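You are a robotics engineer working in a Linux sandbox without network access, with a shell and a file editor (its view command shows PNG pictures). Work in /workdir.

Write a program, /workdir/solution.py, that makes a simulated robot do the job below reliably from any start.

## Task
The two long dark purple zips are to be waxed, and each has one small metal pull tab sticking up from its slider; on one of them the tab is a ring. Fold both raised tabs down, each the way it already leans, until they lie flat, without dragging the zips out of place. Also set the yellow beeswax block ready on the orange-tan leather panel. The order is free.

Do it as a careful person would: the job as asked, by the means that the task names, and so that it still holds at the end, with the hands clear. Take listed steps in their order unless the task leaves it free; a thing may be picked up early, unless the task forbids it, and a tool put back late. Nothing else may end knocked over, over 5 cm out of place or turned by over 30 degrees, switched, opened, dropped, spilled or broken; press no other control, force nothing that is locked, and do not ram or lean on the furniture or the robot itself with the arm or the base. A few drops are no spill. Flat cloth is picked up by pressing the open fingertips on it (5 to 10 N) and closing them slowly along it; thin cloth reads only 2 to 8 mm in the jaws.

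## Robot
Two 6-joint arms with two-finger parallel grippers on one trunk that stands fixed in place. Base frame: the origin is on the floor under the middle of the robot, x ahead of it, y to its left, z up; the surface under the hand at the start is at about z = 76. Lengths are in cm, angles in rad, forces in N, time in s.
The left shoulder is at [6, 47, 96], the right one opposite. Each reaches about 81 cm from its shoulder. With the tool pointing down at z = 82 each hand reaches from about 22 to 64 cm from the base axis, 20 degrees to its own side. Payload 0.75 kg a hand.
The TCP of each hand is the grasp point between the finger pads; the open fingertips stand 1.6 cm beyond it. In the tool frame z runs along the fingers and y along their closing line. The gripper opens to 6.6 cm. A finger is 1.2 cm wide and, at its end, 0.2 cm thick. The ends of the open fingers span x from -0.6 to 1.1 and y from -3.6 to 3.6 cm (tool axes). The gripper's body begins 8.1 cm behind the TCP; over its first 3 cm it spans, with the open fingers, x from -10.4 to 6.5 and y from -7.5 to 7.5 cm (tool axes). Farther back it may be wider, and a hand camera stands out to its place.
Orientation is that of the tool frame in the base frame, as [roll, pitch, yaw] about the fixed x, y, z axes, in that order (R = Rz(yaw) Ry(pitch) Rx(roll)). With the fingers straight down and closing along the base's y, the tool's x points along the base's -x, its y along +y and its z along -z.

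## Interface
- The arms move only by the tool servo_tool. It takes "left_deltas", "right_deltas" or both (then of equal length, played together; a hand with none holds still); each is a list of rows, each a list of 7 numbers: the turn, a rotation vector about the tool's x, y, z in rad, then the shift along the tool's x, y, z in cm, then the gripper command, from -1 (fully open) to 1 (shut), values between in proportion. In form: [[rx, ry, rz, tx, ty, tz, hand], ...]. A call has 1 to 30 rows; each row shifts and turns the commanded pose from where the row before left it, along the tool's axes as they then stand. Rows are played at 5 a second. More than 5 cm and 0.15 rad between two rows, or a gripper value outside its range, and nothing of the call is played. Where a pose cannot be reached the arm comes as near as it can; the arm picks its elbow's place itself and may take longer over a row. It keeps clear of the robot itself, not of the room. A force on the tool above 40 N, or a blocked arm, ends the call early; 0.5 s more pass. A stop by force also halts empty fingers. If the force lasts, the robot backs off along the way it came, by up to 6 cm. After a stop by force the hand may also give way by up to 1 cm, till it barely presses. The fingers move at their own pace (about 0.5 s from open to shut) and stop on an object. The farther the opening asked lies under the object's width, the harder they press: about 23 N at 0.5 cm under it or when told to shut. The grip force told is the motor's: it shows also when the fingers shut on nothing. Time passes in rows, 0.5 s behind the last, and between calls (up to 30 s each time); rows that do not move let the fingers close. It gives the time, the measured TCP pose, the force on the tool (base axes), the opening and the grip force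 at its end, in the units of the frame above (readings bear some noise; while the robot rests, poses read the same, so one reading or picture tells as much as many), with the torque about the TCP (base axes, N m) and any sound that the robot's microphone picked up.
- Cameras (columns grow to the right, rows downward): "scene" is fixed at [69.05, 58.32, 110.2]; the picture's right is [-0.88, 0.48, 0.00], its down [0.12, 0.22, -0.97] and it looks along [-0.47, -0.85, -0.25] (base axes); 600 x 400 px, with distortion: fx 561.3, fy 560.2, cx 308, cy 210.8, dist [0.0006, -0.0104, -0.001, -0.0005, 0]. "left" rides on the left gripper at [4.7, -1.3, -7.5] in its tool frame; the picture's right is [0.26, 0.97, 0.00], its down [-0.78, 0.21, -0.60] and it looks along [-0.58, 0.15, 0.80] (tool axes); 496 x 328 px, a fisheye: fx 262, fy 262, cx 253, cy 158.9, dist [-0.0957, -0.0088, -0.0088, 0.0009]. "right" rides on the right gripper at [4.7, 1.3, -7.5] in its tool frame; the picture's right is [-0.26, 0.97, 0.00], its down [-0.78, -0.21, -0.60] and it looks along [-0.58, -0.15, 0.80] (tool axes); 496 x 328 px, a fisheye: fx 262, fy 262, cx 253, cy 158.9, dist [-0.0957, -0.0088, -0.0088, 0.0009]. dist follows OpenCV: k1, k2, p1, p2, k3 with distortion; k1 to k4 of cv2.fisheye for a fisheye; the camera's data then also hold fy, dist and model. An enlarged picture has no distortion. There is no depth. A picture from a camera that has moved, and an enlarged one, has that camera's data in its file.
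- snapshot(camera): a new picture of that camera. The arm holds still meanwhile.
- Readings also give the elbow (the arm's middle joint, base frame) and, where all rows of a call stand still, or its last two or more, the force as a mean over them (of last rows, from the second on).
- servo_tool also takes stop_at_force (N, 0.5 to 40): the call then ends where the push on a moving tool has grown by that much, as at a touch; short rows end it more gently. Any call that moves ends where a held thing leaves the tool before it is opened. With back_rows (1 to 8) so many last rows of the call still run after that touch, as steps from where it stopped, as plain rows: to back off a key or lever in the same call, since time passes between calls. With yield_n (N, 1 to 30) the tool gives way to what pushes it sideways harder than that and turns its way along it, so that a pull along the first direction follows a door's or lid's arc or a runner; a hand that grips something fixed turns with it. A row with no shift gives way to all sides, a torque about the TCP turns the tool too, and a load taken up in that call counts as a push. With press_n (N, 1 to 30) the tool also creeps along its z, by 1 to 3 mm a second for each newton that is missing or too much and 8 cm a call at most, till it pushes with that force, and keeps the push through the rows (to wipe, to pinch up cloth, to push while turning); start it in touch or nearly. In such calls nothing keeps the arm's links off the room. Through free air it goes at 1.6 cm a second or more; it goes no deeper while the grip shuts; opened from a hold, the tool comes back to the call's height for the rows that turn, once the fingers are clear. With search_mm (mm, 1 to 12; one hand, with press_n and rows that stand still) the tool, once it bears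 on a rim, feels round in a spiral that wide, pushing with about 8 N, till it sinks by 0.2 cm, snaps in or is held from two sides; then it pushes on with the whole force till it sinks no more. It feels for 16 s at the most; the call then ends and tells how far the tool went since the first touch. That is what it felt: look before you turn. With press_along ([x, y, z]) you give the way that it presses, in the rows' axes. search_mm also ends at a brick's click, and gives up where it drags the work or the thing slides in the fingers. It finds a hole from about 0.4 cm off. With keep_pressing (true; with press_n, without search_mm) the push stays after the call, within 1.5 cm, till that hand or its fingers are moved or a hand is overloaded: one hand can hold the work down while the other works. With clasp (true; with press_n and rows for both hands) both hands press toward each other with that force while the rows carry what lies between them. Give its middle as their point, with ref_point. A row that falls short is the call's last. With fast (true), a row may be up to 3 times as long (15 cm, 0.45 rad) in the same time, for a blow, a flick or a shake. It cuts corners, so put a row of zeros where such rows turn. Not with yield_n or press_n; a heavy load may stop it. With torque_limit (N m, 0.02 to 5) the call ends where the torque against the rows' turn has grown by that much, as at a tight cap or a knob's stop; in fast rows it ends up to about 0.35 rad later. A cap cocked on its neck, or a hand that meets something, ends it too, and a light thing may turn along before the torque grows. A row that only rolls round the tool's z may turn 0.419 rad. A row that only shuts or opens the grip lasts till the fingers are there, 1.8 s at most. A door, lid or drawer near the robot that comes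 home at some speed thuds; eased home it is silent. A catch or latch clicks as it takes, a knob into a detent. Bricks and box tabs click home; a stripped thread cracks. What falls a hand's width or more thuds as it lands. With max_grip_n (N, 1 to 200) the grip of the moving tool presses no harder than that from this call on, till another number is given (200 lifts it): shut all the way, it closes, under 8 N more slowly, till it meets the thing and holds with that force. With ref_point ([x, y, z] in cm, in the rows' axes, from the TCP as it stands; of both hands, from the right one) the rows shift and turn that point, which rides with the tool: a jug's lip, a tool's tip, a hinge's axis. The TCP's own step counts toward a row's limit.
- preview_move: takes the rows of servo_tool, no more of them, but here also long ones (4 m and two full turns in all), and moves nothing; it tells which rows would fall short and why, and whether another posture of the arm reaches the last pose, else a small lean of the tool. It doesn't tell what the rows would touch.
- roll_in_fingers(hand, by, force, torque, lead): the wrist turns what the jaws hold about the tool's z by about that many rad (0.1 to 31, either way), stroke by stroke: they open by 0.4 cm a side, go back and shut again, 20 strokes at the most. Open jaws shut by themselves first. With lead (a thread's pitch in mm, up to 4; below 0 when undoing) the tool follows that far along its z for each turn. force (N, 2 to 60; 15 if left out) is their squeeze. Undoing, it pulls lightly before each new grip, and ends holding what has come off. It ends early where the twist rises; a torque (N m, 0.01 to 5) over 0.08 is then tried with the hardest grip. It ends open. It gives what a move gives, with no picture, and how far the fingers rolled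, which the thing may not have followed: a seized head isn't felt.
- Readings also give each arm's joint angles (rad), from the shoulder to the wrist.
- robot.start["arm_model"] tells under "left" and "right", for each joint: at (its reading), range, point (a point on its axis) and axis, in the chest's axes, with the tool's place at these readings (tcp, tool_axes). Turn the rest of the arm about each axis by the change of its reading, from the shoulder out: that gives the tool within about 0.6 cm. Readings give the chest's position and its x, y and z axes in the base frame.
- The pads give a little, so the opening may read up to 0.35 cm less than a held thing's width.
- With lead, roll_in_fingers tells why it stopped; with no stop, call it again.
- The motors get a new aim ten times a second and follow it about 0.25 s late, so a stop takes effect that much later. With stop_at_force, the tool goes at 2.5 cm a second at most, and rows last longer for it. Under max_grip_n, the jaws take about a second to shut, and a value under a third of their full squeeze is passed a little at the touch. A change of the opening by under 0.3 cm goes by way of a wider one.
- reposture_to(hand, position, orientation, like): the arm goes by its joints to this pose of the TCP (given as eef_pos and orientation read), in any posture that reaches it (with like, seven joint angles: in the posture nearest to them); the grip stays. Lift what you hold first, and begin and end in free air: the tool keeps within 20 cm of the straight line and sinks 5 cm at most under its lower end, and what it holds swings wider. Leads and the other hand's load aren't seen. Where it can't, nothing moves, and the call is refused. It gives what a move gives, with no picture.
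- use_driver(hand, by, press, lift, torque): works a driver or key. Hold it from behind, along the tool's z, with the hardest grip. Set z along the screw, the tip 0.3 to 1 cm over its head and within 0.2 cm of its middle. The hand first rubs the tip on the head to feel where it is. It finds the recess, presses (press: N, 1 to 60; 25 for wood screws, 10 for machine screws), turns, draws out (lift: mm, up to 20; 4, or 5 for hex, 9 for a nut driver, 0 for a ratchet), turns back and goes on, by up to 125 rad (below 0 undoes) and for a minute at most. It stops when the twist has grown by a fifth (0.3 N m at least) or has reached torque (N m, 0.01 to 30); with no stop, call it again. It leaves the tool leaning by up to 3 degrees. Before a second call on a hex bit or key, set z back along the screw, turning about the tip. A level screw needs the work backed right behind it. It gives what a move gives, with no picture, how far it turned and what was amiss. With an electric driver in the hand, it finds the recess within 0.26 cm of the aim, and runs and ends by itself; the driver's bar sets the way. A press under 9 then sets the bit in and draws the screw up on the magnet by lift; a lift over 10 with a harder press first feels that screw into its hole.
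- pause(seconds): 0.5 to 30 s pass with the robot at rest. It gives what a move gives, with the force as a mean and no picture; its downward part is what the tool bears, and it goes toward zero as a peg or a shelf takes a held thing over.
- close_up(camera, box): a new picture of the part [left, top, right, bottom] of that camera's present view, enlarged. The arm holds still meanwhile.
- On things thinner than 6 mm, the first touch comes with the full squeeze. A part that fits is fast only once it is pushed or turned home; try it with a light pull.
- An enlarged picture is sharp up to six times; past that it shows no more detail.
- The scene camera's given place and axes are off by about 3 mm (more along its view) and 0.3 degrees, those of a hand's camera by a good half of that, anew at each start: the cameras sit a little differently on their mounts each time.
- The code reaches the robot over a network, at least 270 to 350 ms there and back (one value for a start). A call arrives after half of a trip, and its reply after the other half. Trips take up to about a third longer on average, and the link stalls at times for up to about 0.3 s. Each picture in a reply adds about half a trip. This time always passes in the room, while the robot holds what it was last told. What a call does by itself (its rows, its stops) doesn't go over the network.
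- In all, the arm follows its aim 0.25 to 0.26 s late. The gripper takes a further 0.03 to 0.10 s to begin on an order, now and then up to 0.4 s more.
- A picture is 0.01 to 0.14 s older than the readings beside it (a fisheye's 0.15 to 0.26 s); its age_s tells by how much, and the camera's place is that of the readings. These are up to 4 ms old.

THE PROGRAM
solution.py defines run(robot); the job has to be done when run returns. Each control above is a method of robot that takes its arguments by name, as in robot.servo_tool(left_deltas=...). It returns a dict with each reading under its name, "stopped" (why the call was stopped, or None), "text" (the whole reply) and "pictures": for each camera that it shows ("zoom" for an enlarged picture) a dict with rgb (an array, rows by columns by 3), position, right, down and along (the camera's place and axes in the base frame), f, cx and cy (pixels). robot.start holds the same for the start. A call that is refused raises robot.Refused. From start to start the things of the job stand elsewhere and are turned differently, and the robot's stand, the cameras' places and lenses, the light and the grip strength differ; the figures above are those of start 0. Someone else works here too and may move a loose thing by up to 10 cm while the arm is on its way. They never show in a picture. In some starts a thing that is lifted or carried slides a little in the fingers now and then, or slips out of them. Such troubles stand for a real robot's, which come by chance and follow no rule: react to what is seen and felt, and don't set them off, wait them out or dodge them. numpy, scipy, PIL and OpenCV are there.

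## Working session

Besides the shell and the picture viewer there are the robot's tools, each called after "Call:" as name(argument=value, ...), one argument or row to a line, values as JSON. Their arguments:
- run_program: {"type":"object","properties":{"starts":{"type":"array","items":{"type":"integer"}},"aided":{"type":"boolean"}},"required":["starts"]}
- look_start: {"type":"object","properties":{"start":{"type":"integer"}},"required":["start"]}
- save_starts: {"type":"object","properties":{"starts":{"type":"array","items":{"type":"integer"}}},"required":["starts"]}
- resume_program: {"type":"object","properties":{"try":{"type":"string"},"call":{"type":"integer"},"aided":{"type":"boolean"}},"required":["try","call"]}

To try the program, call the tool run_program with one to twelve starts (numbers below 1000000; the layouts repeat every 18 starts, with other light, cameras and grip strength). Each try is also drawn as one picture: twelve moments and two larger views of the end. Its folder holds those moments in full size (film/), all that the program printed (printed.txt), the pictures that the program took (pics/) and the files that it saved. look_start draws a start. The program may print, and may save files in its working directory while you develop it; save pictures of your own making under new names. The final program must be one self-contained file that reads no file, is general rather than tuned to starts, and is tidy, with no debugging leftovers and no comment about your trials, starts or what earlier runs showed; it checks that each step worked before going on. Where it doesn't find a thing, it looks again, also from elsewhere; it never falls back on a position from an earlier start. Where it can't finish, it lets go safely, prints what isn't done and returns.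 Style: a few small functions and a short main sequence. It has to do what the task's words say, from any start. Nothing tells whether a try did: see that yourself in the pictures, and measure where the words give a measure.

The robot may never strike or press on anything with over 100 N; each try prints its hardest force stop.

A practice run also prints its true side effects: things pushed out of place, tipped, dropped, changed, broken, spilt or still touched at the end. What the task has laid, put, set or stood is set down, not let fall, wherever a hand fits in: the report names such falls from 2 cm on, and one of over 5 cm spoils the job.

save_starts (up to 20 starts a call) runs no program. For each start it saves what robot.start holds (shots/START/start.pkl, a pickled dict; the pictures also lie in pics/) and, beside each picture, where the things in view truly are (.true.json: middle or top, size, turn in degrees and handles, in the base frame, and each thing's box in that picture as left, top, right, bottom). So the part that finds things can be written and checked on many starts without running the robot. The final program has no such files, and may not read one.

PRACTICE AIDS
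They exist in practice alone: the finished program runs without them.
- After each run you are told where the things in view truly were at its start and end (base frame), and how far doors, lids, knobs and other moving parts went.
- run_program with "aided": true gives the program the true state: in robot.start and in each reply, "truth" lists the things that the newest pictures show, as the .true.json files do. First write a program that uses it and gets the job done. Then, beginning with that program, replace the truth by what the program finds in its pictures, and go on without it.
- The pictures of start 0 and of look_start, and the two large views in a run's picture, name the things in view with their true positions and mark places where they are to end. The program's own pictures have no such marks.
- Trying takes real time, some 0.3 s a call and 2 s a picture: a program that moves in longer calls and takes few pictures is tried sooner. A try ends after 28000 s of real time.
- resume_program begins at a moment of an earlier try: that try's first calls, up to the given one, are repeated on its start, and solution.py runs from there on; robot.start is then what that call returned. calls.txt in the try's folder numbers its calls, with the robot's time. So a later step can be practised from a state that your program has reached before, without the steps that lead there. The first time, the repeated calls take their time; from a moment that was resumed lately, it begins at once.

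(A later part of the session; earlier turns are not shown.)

```bash
cd /workdir; ls; wc -l dev/prog.py dev/hooks.py; cat dev/prog.py
```

```text
dev
pics
runs
shots
solution.py
start0
  620 dev/prog.py
   40 dev/hooks.py
  660 total
"""Fold the raised pull tabs of the two purple zips flat, and set the beeswax on the orange leather panel."""
import itertools
from collections import namedtuple

import cv2
import numpy as np
from scipy import ndimage as ndi
from scipy.optimize import least_squares
from scipy.spatial.transform import Rotation

AHEAD, LEFT, UP = np.eye(3)
TABLE = 76.0                    # height of the work surface
ZIP_TOP = TABLE + 0.5           # height of the zips' teeth, labels and tab hinges
TRAVEL = TABLE + 16.0           # TCP height that clears everything on the table
MIDDLE, SPAN = 50.0 * AHEAD, 36.0       # the square of the table that the arms can work on
TIP = 1.6                       # from the TCP to the fingertips
WRIST = 20.0                    # from the TCP back to the wrist
EASY, STRETCHED = 56.5, 58.5    # from the shoulder to the wrist: at work, and at the most
OPEN, SHUT = -1.0, 1.0

Place = namedtuple("Place", "centre axis")
Transfer = namedtuple("Transfer", "cost arm tilt source target")


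class Trouble(Exception):
    """A step that could not be done."""


def require(condition, otherwise):
    if not condition:
        raise Trouble(otherwise)


# ---------------------------------------------------------------- geometry

def unit(v):
    return v / np.linalg.norm(v, axis=-1, keepdims=True)


def level(v):
    return np.array([v[0], v[1], 0.0])


def turn(rotvec):
    return Rotation.from_rotvec(rotvec).as_matrix()


def leaning(heading, tilt):
    """The downward direction, tilted towards the heading."""
    return heading * np.sin(tilt) - UP * np.cos(tilt)


def tool_frame(z, heading):
    """Tool axes with the fingers along z and the hand camera looking towards the heading."""
    x = -unit(heading - z * (heading @ z))
    return np.column_stack([x, np.cross(z, x), z])


def between(first, last, step):
    """Poses along the straight way from the first to the last."""
    (p0, R0), (p1, R1) = first, last
    spin = Rotation.from_matrix(R0.T @ R1).as_rotvec()
    n = int(max(np.linalg.norm(p1 - p0) / step, np.linalg.norm(spin) / 0.11)) + 1
    return [(p0 + t * (p1 - p0), R0 @ turn(t * spin)) for t in np.arange(1, n + 1) / n]


def level_grid(centre, along, half, step, z):
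    """A level square of points: rows follow `along`, columns go to its left."""
    s = np.arange(-half, half, step)
    return level(centre) + z * UP + s[:, None, None] * along + s[:, None] * np.cross(UP, along)


# ---------------------------------------------------------------- pictures

def axes(view):
    return np.column_stack([view["right"], view["down"], view["along"]])


def corrected(view, error):
    """A hand camera's view, with the error of the arm's readings (rotation vector, shift) put right."""
    R, tcp = turn(error[:3]), view["tcp"]
    return dict(view, position=tcp + R @ (view["position"] - tcp) + error[3:],
                **{k: R @ view[k] for k in ("right", "down", "along")})


def project(view, points):
    q = (points - view["position"]) @ axes(view)
    xy = q[..., :2] / np.maximum(q[..., 2:], 1e-3)
    if "dist" in view:
        r, k = np.linalg.norm(xy, axis=-1, keepdims=True) + 1e-9, view["dist"]
        if view["model"] == "fisheye":
            t = np.arctan(r)
            xy = xy * t / r * np.polyval([*k[::-1], 1.0], t * t)
        else:
            xy = xy * np.polyval([k[1], k[0], 1.0], np.minimum(r * r, 1.0))
    return xy * [view["f"], view.get("fy", view["f"])] + [view["cx"], view["cy"]]


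def sample(view, image, points):
    """What the image shows at a grid of points in space; NaN outside the picture."""
    uv = project(view, points).astype(np.float32).reshape(len(points), -1, 2)
    out = cv2.remap(image.astype(np.float32), uv, None, cv2.INTER_LINEAR, borderValue=[np.nan] * 4)
    return out.reshape(points.shape[:-1] + image.shape[2:])


def colours(view, grid):
    """The view's colours at the grid's points, taking the table for white; black outside the picture."""
    rgb = np.nan_to_num(sample(view, ndi.gaussian_filter(view["rgb"].astype(np.float32), (0.8, 0.8, 0)), grid))
    grey = rgb.min(-1)
    return rgb / np.maximum(np.median(rgb[grey >= 0.8 * np.percentile(grey, 97)], 0), 1)


# ---------------------------------------------------------------- arms

class Arm:
    """One arm. `aim` is its commanded pose as the motors read it; `pose` and `move` allow for their `error`."""

    def __init__(self, robot, hand):
        self.robot, self.hand, self.reply = robot, hand, robot.start
        self.shoulder = np.add(robot.start["chest position"], robot.start["arm_model"][hand]["point"][1])
        self.error, self.grip, self.parked = np.zeros(6), OPEN, False
        self.aim = self.start_pose = self.read()

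    def read(self):
        angles = self.reply[self.hand + "_orientation"]
        return np.array(self.reply[self.hand + "_eef_pos"]), Rotation.from_euler("xyz", angles).as_matrix()

    def pose(self):
        p, R = self.read()
        return p + self.error[3:], turn(self.error[:3]) @ R

    def tip(self):
        p, R = self.pose()
        return p + TIP * R[:, 2]

    def holds(self, thing):
        return self.grip == SHUT and abs(self.reply[self.hand + "_opening"] - thing.width) < 0.9

    def distance(self, point):
        return np.linalg.norm(level(point - self.shoulder))

    def outward(self, point):
        return unit(level(point - self.shoulder))

    def reaches(self, point, z):
        return np.linalg.norm(point - self.error[3:] - WRIST * z @ turn(self.error[:3]) - self.shoulder) < EASY

    def upright(self, *points):
        """The steepest direction of the fingers with which the TCP reaches the points."""
        for tilt in np.radians(np.arange(46)):
            z = leaning(self.outward(points[0]), tilt)
            if all(self.reaches(p, z) for p in points):
                return z
        raise Trouble("a place is out of reach")

    def play(self, goal, rest=0):
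        """Carry the commanded pose straight to the goal, never stretching the arm out."""
        rows, self.parked = [], False
        for p, R in between(self.aim, goal, 2.8):
            (p0, R0), wrist = self.aim, p - WRIST * R[:, 2] - self.shoulder
            self.aim = p - unit(wrist) * max(np.linalg.norm(wrist) - STRETCHED, 0), R
            rows.append([*Rotation.from_matrix(R0.T @ R).as_rotvec(), *(self.aim[0] - p0) @ R0, self.grip])
        rows = np.array(rows + [[0.0] * 6 + [self.grip]] * rest).tolist()
        for i in range(0, len(rows), 30):
            self.reply = self.robot.servo_tool(**{self.hand + "_deltas": rows[i:i + 30]})
            if self.reply["stopped"]:
                break
        if self.reply["stopped"] or np.linalg.norm(self.read()[0] - self.aim[0]) > 4.5:
            self.aim = self.read()
            raise Trouble(f"the {self.hand} arm was stopped: {self.reply['stopped'] or 'it fell short'}")

    def move(self, p, R, rest=0):
        self.play((p - self.error[3:], turn(-self.error[:3]) @ R), rest)

    def nudge(self, shift):
        self.play((self.aim[0] + shift, self.aim[1]))

    def swing(self, lift):
        """Raise or lower the tool by the shoulder alone, so that no other joint slips and drags it sideways."""
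        p, R = self.aim
        T = turn(np.cross(self.outward(p - WRIST * R[:, 2]), UP) * lift / self.distance(p))
        self.play((self.shoulder + T @ (p - self.shoulder), T @ R))

    def set_grip(self, grip):
        self.grip = grip
        self.play(self.aim, rest=4)

    def come_down(self, p, R, over):
        """Arrive from above, so that joint friction does not leave the tool too low."""
        self.move(p + max(over, 3.0) * UP, R)
        self.move(p, R, rest=2)

    def park(self):
        if not self.parked:
            if self.pose()[0][2] < TABLE + 5:
                self.swing(6.0)
            self.nudge(UP * max(TRAVEL - self.aim[0][2], 0.0))
            self.grip = OPEN
            self.move(self.shoulder + [22.0, -0.28 * self.shoulder[1], 8.0], tool_frame(-UP, AHEAD))
            self.parked = True

    def see(self):
        view = self.robot.snapshot(camera=self.hand)["pictures"][self.hand]
        return corrected(dict(view, tcp=self.read()[0]), self.error)

    def close_up(self, point, half):
        """An enlarged picture of the hand camera round the point, its pose as read."""
        (p0, R0), (p, R), first = self.start_pose, self.pose(), self.robot.start["pictures"][self.hand]
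        size = np.array(first["rgb"].shape[1::-1])
        u, v = np.clip(project(first, p0 + R0 @ R.T @ (point - p)), half, size - half).astype(int).tolist()
        view = self.robot.close_up(camera=self.hand, box=[u - half, v - half, u + half, v + half])["pictures"]["zoom"]
        return dict(view, hand=self.hand, tcp=self.read()[0])


def glide(arm, goal, way):
    """Bring the fingertips to the goal along a line, in short steps that make up for joint friction."""
    lag = 0.0
    for _ in range(60):
        rest = goal - arm.tip()
        ahead = rest @ way
        if ahead < 0.08 or (lag > 1.2 and ahead < 0.8):
            return
        require(arm.read()[0][2] - arm.aim[0][2] < 2.8, "something is in the fingers' way")
        stride = min(ahead + 0.05, 0.3 if ahead < 3 else 0.5)
        arm.nudge(stride * way + 0.7 * (rest - ahead * way))
        lag = max(0.0, lag + stride - 2 * (ahead - (goal - arm.tip()) @ way))
    raise Trouble("the fingertips did not get to their goal")


def lookouts(robot, arms):
    """Pictures of the table: the fixed camera's, then the hands' from high above it."""
    yield robot.snapshot(camera="scene")["pictures"]["scene"]
    for y in (-6.0, 6.0, -20.0, 20.0):
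        arm = min(arms, key=lambda a: a.distance(y * LEFT))
        arm.move(np.array([30.0, y, TRAVEL + 10]), tool_frame(-UP, AHEAD), rest=2)
        view = arm.see()
        arm.park()
        yield view


# ---------------------------------------------------------------- true camera poses

def features(view, grid):
    """Upright SIFT features of the view laid flat on the grid: their places and descriptors."""
    flat = sample(view, view["rgb"].mean(2), grid)
    inside = ndi.binary_erosion(np.isfinite(flat), iterations=4).astype(np.uint8)
    grey = (255 * (np.nan_to_num(flat) / 255) ** 0.7).astype(np.uint8)
    sift = cv2.SIFT_create(contrastThreshold=0.015)
    keys = list({k.pt: k for k in sift.detect(grey, inside)}.values())
    require(len(keys) >= 10, "a picture of the zips shows too little")
    for k in keys:
        k.angle = 0
    keys, descriptors = sift.compute(grey, keys)
    places = grid[0, 0] + np.array([k.pt for k in keys]) @ [grid[0, 1] - grid[0, 0], grid[1, 0] - grid[0, 0]]
    return places, np.sqrt(descriptors / descriptors.sum(1, keepdims=True))


def matches(first, second, gate):
    """Places, in two flattened views, of the same features; at most `gate` apart."""
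    cost = np.sqrt(np.maximum(2 - 2 * first[1] @ second[1].T, 0))
    cost[np.linalg.norm(first[0][:, None] - second[0], axis=2) > gate] = 2
    j, (best, runner_up) = cost.argmin(1), np.sort(cost, 1)[:, :2].T
    good = (best < np.minimum(0.6, 0.85 * runner_up)) & (cost.argmin(0)[j] == np.arange(len(j)))
    p, q = first[0][good], second[0][j[good]]
    if len(p) >= 8:
        fits = cv2.estimateAffine2D(p[:, :2].copy(), q[:, :2].copy(), ransacReprojThreshold=0.45)[1].ravel() > 0
        if fits.sum() >= 8:
            return p[fits], q[fits]
    return p[:0], q[:0]


def misfit(errors, views, i, j, rays_i, rays_j, flatness):
    """How far matched rays miss each other, leave the zips' level, and stray from the readings."""
    errors = errors.reshape(-1, 6)
    moved = [corrected(v, e) for v, e in zip(views, errors)]
    places, frames = np.array([v["position"] for v in moved]), np.array([axes(v) for v in moved])
    u, w = np.einsum("nij,nj->ni", frames[i], rays_i), np.einsum("nij,nj->ni", frames[j], rays_j)
    normal, base = np.cross(u, w), places[j] - places[i]
    bu, bw = np.cross(base, u), np.cross(base, w)
    miss = (base * normal).sum(1) / np.sqrt((bu ** 2 + bw ** 2).sum(1)) / 0.001
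    height = places[i, 2] + u[:, 2] * (bw * normal).sum(1) / (normal ** 2).sum(1) - ZIP_TOP
    hands = np.array([v["hand"] for v in views])
    shared = np.array([errors[hands == h].mean(0) for h in hands])
    return np.r_[miss / (1 + miss ** 2 / 2) ** 0.35, 3 * np.tanh(height / 0.6) * np.sqrt(flatness / len(i)),
                 (shared / np.repeat([0.15, 0.8], 3)).ravel(), ((errors - shared) / np.repeat([0.015, 0.2], 3)).ravel()]


def align(views, zips):
    """The error of each view's pose, found by making all views of the zips agree."""
    grid, errors = level_grid(*zips, 8.0, 0.03, ZIP_TOP), np.zeros((len(views), 6))
    for gate, flatness in ((8.0, 300), (2.0, 10), (0.9, 10)):
        moved = [corrected(v, e) for v, e in zip(views, errors)]
        found = [features(v, grid) for v in moved]
        pairs = [(i, j, (p - moved[i]["position"]) @ axes(moved[i]), (q - moved[j]["position"]) @ axes(moved[j]))
                 for i, j in itertools.combinations(range(len(views)), 2)
                 for p, q in zip(*matches(found[i], found[j], gate))]
        require(len(pairs) >= 100, "the pictures of the zips do not fit together")
        i, j, rays_i, rays_j = map(np.array, zip(*pairs))
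        errors = least_squares(misfit, errors.ravel(), x_scale=np.tile(np.repeat([0.05, 1.0], 3), len(views)), ftol=1e-4,
                               args=(views, i, j, unit(rays_i), unit(rays_j), flatness)).x.reshape(-1, 6)
    return errors


# ---------------------------------------------------------------- pull tabs

def purpleness(rgb):
    """From 0 to 1: how much more purple each dark point is than the dark things as a whole."""
    top = rgb.max(-1)
    dark = (top > 0) & (top < 0.55) & (rgb.min(-1) > 0.6 * top)
    require(dark.any(), "no zips are in view")
    tinge = ((rgb[..., 0] + rgb[..., 2]) / 2 - rgb[..., 1]) / (top + 0.03)
    return np.clip((tinge - np.median(tinge[dark])) / 0.12, 0, 1) * dark * (rgb[..., 0] > rgb[..., 1])


def find_zips(view, step=0.25):
    """Roughly where the purple pair begins on the bare table, and the way it runs from there."""
    def strip(image, first, last):
        mean = ndi.uniform_filter(image.astype(float), (round((last - first) / step), round(9 / step)), mode="constant")
        return ndi.shift(mean, (-(first + last) / 2 / step, 0), order=0)

    along = AHEAD
    for radius in (np.inf, 8.0, 8.0):
        grid = level_grid(MIDDLE, along, SPAN, step, TABLE + 0.2)
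        rgb = colours(view, grid)
        purple = purpleness(rgb)
        score = strip(purple, 0, 14) * strip(rgb.min(-1) > 0.55, -5, -1) ** 2
        end = grid.reshape(-1, 3)[score.argmax()]
        weight = ndi.gaussian_filter(purple, 2 / step) ** 2 * ndi.binary_erosion(rgb.any(-1), iterations=3)
        weight *= np.linalg.norm(grid - end - 10 * along, axis=2) < radius
        slopes = np.reshape(np.gradient(np.sqrt(rgb.mean(-1))) * weight, (2, -1))
        along = np.linalg.eigh(slopes @ slopes.T)[1][:, 0] @ [along, np.cross(UP, along)]
        along *= np.copysign(1, along[0])
    require(score.max() > 0.1, "the purple zips are not in view")
    return Place(level(end) + 3.2 * along + ZIP_TOP * UP, along)


def thin_dark(views, grid, heights, step):
    """For points over the grid: how well all views show something dark there that is thin along the zips."""
    points = grid + heights[:, None, None, None] * UP
    tones = []
    for view in views:
        grey = ndi.gaussian_filter(view["rgb"].mean(2), 1.0)
        light = np.nanpercentile(sample(view, grey, grid), 80)
        tones.append(np.nan_to_num(sample(view, grey, points) / light, nan=0.2))
    root = np.sqrt(tones)
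    groove = np.minimum(ndi.grey_closing(root, size=(1, 1, int(1.3 / step), 1)) - root, 0.4)
    return np.sqrt(groove).mean(0) ** 2 * np.clip((0.6 - np.sort(tones, 0)[-2]) / 0.25, 0, 1)


def raised_tabs(views, zips, step=0.06):
    """The two clearest plates that lean over the zips, if any: each one's hinge and the way it leans."""
    grid, heights = level_grid(*zips, 7.0, step, ZIP_TOP)[:, ::2], np.arange(0.2, 2.0, step)
    volume = thin_dark(views, grid, heights, step)
    angles = np.radians(np.r_[20:81:2.5, 100:161:2.5])
    scores = np.array([np.mean([np.roll(volume[np.abs(heights - r * np.sin(t)).argmin()], -round(r * np.cos(t) / step), 0)
                                for r in np.arange(0.6, 1.85, step)], 0) for t in angles])
    scores = ndi.gaussian_filter(scores, (0, 0.7, 2.5)) - ndi.gaussian_filter(scores, (0, 6, 2.5))
    tabs = []
    while scores.max() > 0.025 and len(tabs) < 2:
        k, i, j = np.unravel_index(scores.argmax(), scores.shape)
        tabs.append(Place(grid[i, j], zips.axis * np.sign(np.cos(angles[k]))))
        scores[:, np.linalg.norm(grid - grid[i, j], axis=2) < 3.0] = 0
    return tabs


def side_views(arm, zips):
    """Three low pictures of the zips' ends from the arm's own side, and one from above."""
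    centre, along = zips
    side = np.cross(UP, along)
    side *= np.sign(side[1] * arm.shoulder[1])
    spots = [level(centre) + 15.0 * (side * np.cos(t) - along * np.sin(t)) + (TABLE + 6) * UP
             for t in np.radians(np.arange(-30, 36, 5))]
    spots = [p for p in spots if p[0] > 24 and arm.distance(p) < 68]
    require(len(spots) >= 3, "the zips' ends are out of reach")
    views = []
    for p in (spots[0], spots[len(spots) // 2], spots[-1]):
        arm.come_down(p, tool_frame(arm.upright(p), centre - p), over=0 if views else TRAVEL - p[2])
        views.append(arm.close_up(centre, 80))
    p = level(centre) + side + (TABLE + 13) * UP
    p -= arm.outward(p) * max(arm.distance(p) - 66, 0)
    arm.come_down(p, tool_frame(arm.upright(p), -side), over=0)
    views.append(arm.close_up(centre, 100))
    arm.park()
    return views


def survey(arms, zips):
    """Look at the zips' ends from both sides, learn the arms' errors, and find the raised tabs."""
    views = [view for arm in arms for view in side_views(arm, zips)]
    errors = align(views, zips)
    for arm in arms:
        arm.error = [e for v, e in zip(views, errors) if v["hand"] == arm.hand][-1]
    return raised_tabs([corrected(v, e) for v, e in zip(views, errors)], zips)


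def press(arm, lowest):
    """Lower the tool until its command lies well below it: a push of a few newtons."""
    def lead():
        return arm.read()[0][2] - arm.aim[0][2]

    enough = max(1.5, min(lead() + 0.7, 2.0))
    for _ in range(20):
        if lead() > enough - 0.1 or arm.tip()[2] < lowest:
            return
        arm.swing(-np.clip(enough - lead() - 0.5, 0.3, 1.0))


def fold(arm, tab):
    """Push the tab over with the shut fingertips, slanting down the way it leans, and press it flat."""
    hinge, lean = tab
    goal, way, side = hinge + 1.15 * lean + 0.2 * UP, unit(0.7 * lean - UP), np.cross(UP, lean)
    start = goal - 8.0 * way
    z = arm.upright(goal + UP, start)
    arm.grip = SHUT
    arm.come_down(start - TIP * z, tool_frame(z, -side * np.sign(side[1] * arm.shoulder[1])), over=TRAVEL - start[2])
    glide(arm, goal, way)
    press(arm, TABLE - 0.4)
    arm.park()


def fold_tabs(robot, arms):
    """Fold what stands up, and look again, until two tabs have been folded and none is left standing."""
    folded = []
    for view in lookouts(robot, arms):
        try:
            zips = find_zips(view)
            for _ in range(4):
                if len(folded) >= 2:
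                    zips = Place(np.mean(folded[:2], 0), zips.axis)
                tabs = survey(arms, zips)
                if not tabs:
                    require(len(folded) >= 2, f"only {len(folded)} of the two tabs found")
                    return
                for tab in tabs:
                    fold(min(arms, key=lambda a: a.distance(tab.centre)), tab)
                    if all(np.linalg.norm(tab.centre - hinge) > 2.5 for hinge in folded):
                        folded.append(tab.centre)
        except Trouble as why:
            print(f"Looking again: {why}.")
            withdraw(arms)
    raise Trouble("both tabs were not seen to go down")


# ---------------------------------------------------------------- beeswax

def waxy(hue, saturation, value):
    """Yellow, or brown in the shade; several masks, since overexposure makes orange look yellow too."""
    vivid = (saturation > np.interp(value, (0.6, 0.95), (0.35, 0.12))) & (hue < 72) & (value > 0.12)
    return [vivid & (hue > np.interp(value, (0.55, 0.8), (28, least))) for least in (36, 45, 54)]


def orange(hue, saturation, value):
    return [(hue > 20) & (hue < 40) & (saturation > 0.48) & (value > 0.5)]


Thing = namedtuple("Thing", "name length width heights colour")     # its outline is looked for at these heights
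WAX = Thing("the beeswax", 6.0, 4.0, (0.1, 1.95), waxy)
PANEL = Thing("the orange panel", 13.0, 6.6, (0.2,), orange)


def locate(view, thing, near=MIDDLE, half=SPAN, enough=0.78):
    """Where the view shows a patch of the thing's colour and size, or None."""
    step = half / 180
    grid = level_grid(near, AHEAD, half, step, TABLE)
    layers = [cv2.cvtColor(colours(view, grid + h * UP), cv2.COLOR_RGB2HSV) for h in thing.heights]
    masks, fits = [mask.all(0).astype(np.float32) for mask in thing.colour(*np.moveaxis(layers, -1, 0))], []
    around = level_grid(np.zeros(3), AHEAD, (round(0.6 * (thing.length + 2) / step) + 0.5) * step, step, 0) + step / 2
    for angle in np.radians(np.arange(0, 180, 3)):
        axis = turn(angle * UP) @ AHEAD
        outside = np.maximum(abs(around @ axis) - thing.length / 2, abs(around @ np.cross(UP, axis)) - thing.width / 2)
        inner, rim = np.clip(-outside / 0.4, 0, 1), np.clip(outside / 0.4, 0, 1) * (outside < 1.2)
        for mask in masks:
            score = cv2.filter2D(mask, -1, inner / inner.sum() - rim / rim.sum(), borderType=cv2.BORDER_CONSTANT)
            fits.append((score.max(), Place(grid.reshape(-1, 3)[score.argmax()], axis)))
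    score, place = max(fits, key=lambda fit: fit[0])
    return place if score > enough else None


def search(robot, arms, thing):
    for view in lookouts(robot, arms):
        place = locate(view, thing)
        if place:
            return place
    raise Trouble(f"{thing.name} was not found")


def grasp_pose(place, tilt):
    """The TCP's pose with the fingertips on the long sides of the wax, just clear of the table."""
    z = leaning(place.axis, tilt)
    return level(place.centre) + (TABLE + 0.55 + np.sin(tilt)) * UP - TIP * z, tool_frame(z, place.axis)


def transfers(arm, wax, centre, axis):
    """The ways for one arm to take the wax level to the centre; little tilt and lying along the axis cost least."""
    source = Place(wax.centre, wax.axis * np.copysign(1, wax.axis @ arm.outward(wax.centre)))
    for angle in np.radians(np.arange(-90, 90, 10)):
        heading = turn(angle * UP) @ axis
        target = Place(centre, heading * np.copysign(1, heading @ (arm.outward(centre) + 0.3 * source.axis)))
        for tilt in np.radians(np.arange(0, 41, 4)):
            if all(arm.reaches(p, R[:, 2]) for p, R in (grasp_pose(source, tilt), grasp_pose(target, tilt))):
                yield Transfer(tilt + 0.5 * abs(angle) + arm.distance(centre) / 1000, arm, tilt, source, target)
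                break


def plan(arms, wax, panel):
    """The best transfer to the panel, or else to a place on the way from which the other arm can go on."""
    direct = [t for arm in arms for t in transfers(arm, wax, *panel)]
    if direct:
        return min(direct, key=lambda t: t.cost)
    relays = [(first.tilt + second.cost, first)
              for one, other in (arms, arms[::-1]) for share in (0.0, 0.25, 0.5)
              for first in transfers(one, wax, wax.centre + share * (panel.centre - wax.centre), panel.axis)
              for second in transfers(other, first.target, *panel)]
    require(relays, "the beeswax or the panel is out of reach")
    return min(relays, key=lambda relay: relay[0])[1]


def inspect(arms, wax, panel):
    """Hover as for the grasp until the wax is seen where it was expected: its place, and that view."""
    for _ in range(4):
        _, arm, tilt, source, _ = plan(arms, wax, panel)
        for other in arms:
            if other is not arm:
                other.park()
        p, R = grasp_pose(source, tilt)
        arm.come_down(p + 10.0 * UP - (5.0 + 10.0 * np.tan(tilt)) * source.axis, R, over=4.0)
        view = arm.see()
        expected, wax = wax, locate(view, WAX, wax.centre, 14.0)
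        require(wax, "the beeswax is not where it was")
        if np.linalg.norm(wax.centre - expected.centre) < 2.0 and abs(wax.axis @ expected.axis) > 0.95:
            return wax, view
    raise Trouble("the beeswax does not stay in one place")


def carry(arm, p, R):
    """Take the tool to the pose at the height it has, making up for joint friction on the way."""
    lead = (arm.aim[0] - arm.read()[0]) * UP
    for p, R in between(arm.pose(), (p, R), 1.5):
        arm.move(p + lead, R)
        require(arm.holds(WAX), "the beeswax slipped out")
        lead += 0.8 * (p - arm.pose()[0]) * UP


def transfer(arms, step):
    """Pick the wax up, carry it low over the table, and set it down."""
    _, arm, tilt, source, target = step
    for other in arms:
        if other is not arm:
            other.park()
    p, R = grasp_pose(source, tilt)
    arm.come_down(p + 5.0 * UP, R, over=5.0)
    glide(arm, p + TIP * R[:, 2], -UP)
    arm.set_grip(SHUT)
    require(arm.holds(WAX), "the fingers missed the beeswax")
    height = arm.pose()[0][2]
    for _ in range(10):
        if arm.pose()[0][2] < height + 1.8:
            arm.swing(0.8)
    p, R = grasp_pose(target, tilt)
    p[2] = height + 0.15
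    carry(arm, p + 2.2 * UP, R)
    glide(arm, p + TIP * R[:, 2], -UP)
    arm.set_grip(OPEN)
    arm.park()


def margin(wax, panel):
    """How far the wax's middle lies inside the panel's nearest edge."""
    offset = wax.centre - panel.centre
    return min(PANEL.length / 2 - abs(offset @ panel.axis), PANEL.width / 2 - abs(offset @ np.cross(UP, panel.axis)))


def set_wax(robot, arms):
    """Move the wax until it is seen to lie well on the panel."""
    wax = panel = None
    for attempt in range(8):
        try:
            panel = (locate(next(lookouts(robot, arms)), PANEL) or panel) if panel else search(robot, arms, PANEL)
            wax, view = inspect(arms, wax or search(robot, arms, WAX), panel)
            if margin(wax, panel) > -1.0:
                panel = locate(view, PANEL, panel.centre, 11.0, enough=0.5) or panel
            if margin(wax, panel) > (WAX.width / 2 if attempt < 4 else 1.0):
                return
            step = plan(arms, wax, panel)
            transfer(arms, step)
            wax = step.target
        except Trouble as why:
            print(f"Looking again: {why}.")
            withdraw(arms)
            wax = None
    raise Trouble("it was not seen to lie there")


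# ---------------------------------------------------------------- the job

def withdraw(arms):
    """Set down whatever is held, and take both hands clear of the table."""
    for arm in arms:
        for _ in range(3):
            try:
                if arm.holds(WAX):
                    press(arm, TABLE)
                if arm.grip == SHUT and arm.reply[arm.hand + "_opening"] > 1.0:
                    arm.set_grip(OPEN)
                arm.park()
                break
            except Trouble as why:
                print(f"Withdrawing: {why}.")


def run(robot):
    arms = [Arm(robot, "right"), Arm(robot, "left")]
    withdraw(arms)
    for job, step in (("folding the two tabs flat", fold_tabs), ("setting the beeswax on the panel", set_wax)):
        try:
            step(robot, arms)
            print(f"Done: {job}.")
        except (Trouble, robot.Refused) as why:
            print(f"NOT done: {job} ({why}).")
        withdraw(arms)
```

```bash
cd /workdir; cat dev/hooks.py; cat dev/mk.sh; ls runs; ls runs/011_start1
```

```text
# ---- development hooks
import pickle as _pk
np.set_printoptions(precision=2, suppress=True, linewidth=170)
_LOG = []
_TR = open('trace.txt', 'w')
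def _fmt(x):
    if isinstance(x, Transfer): return f"T({x.arm.hand} tilt {np.degrees(x.tilt):.0f} {_fmt(x.source)} -> {_fmt(x.target)})"
    if isinstance(x, Place): return f"({x.centre[0]:.2f},{x.centre[1]:.2f},{np.degrees(np.arctan2(x.axis[1], x.axis[0])):.0f})"
    if isinstance(x, (list, tuple)): return '[' + ' '.join(_fmt(y) for y in x) + ']'
    if isinstance(x, dict): return 'view'
    return str(x)
def _wrap(name, show=True):
    f = globals()[name]
    def g(*a, **k):
        print('>>', name, file=_TR)
        r = f(*a, **k)
        print('<<', name, _fmt(r), file=_TR); _TR.flush()
        if show: print(name, a[1].name[4:7] if name == 'locate' else '', _fmt(r))
        if name == 'align': _LOG.append(dict(views=a[0], zips=tuple(a[1]), errors=r))
        if name == 'locate': _LOG.append(dict(view=a[0], thing=a[1].name, args=a[2:], found=r and tuple(r)))
        return r
    globals()[name] = g
for _n in ('find_zips', 'raised_tabs', 'locate'): _wrap(_n)
for _n in ('align', 'glide', 'press', 'carry', 'fold', 'transfer', 'plan', 'side_views'): _wrap(_n, False)
_play = Arm.play
def _play2(self, goal, rest=0):
    try: _play(self, goal, rest)
    finally:
        r, h = self.reply, self.hand
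        tr = [(t['name'][:5], t.get('now', t.get('yaw')), t.get('pivot', t['centre'])) for t in r.get('truth', [])
              if t['name'] in ('zip pull', 'beeswax block') and np.linalg.norm(np.array(t['centre']) - self.tip()) < 3.2]
        print(f"{r['t']:.0f}", h[0], self.tip(), self.aim[0] - self.read()[0], r[h + '_force'], r[h + '_opening'], r['stopped'] or '', tr or '', file=_TR)
Arm.play = _play2
_run = run
def run(robot):
    try: _run(robot)
    finally:
        _TR.close(); _pk.dump(_LOG, open('log.pkl', 'wb'))
cat /workdir/dev/prog.py /workdir/dev/hooks.py > /workdir/solution.py
002_start0
003_start1
003_start8
004_start13
004_start16
004_start17
004_start2
004_start5
004_start7
005_start4
006_start11
006_start14
006_start3
006_start6
007_start1
007_start10
011_start1
011_start10
calls.txt
film
film.png
log.pkl
pics
printed.txt
solution.py
trace.txt
```

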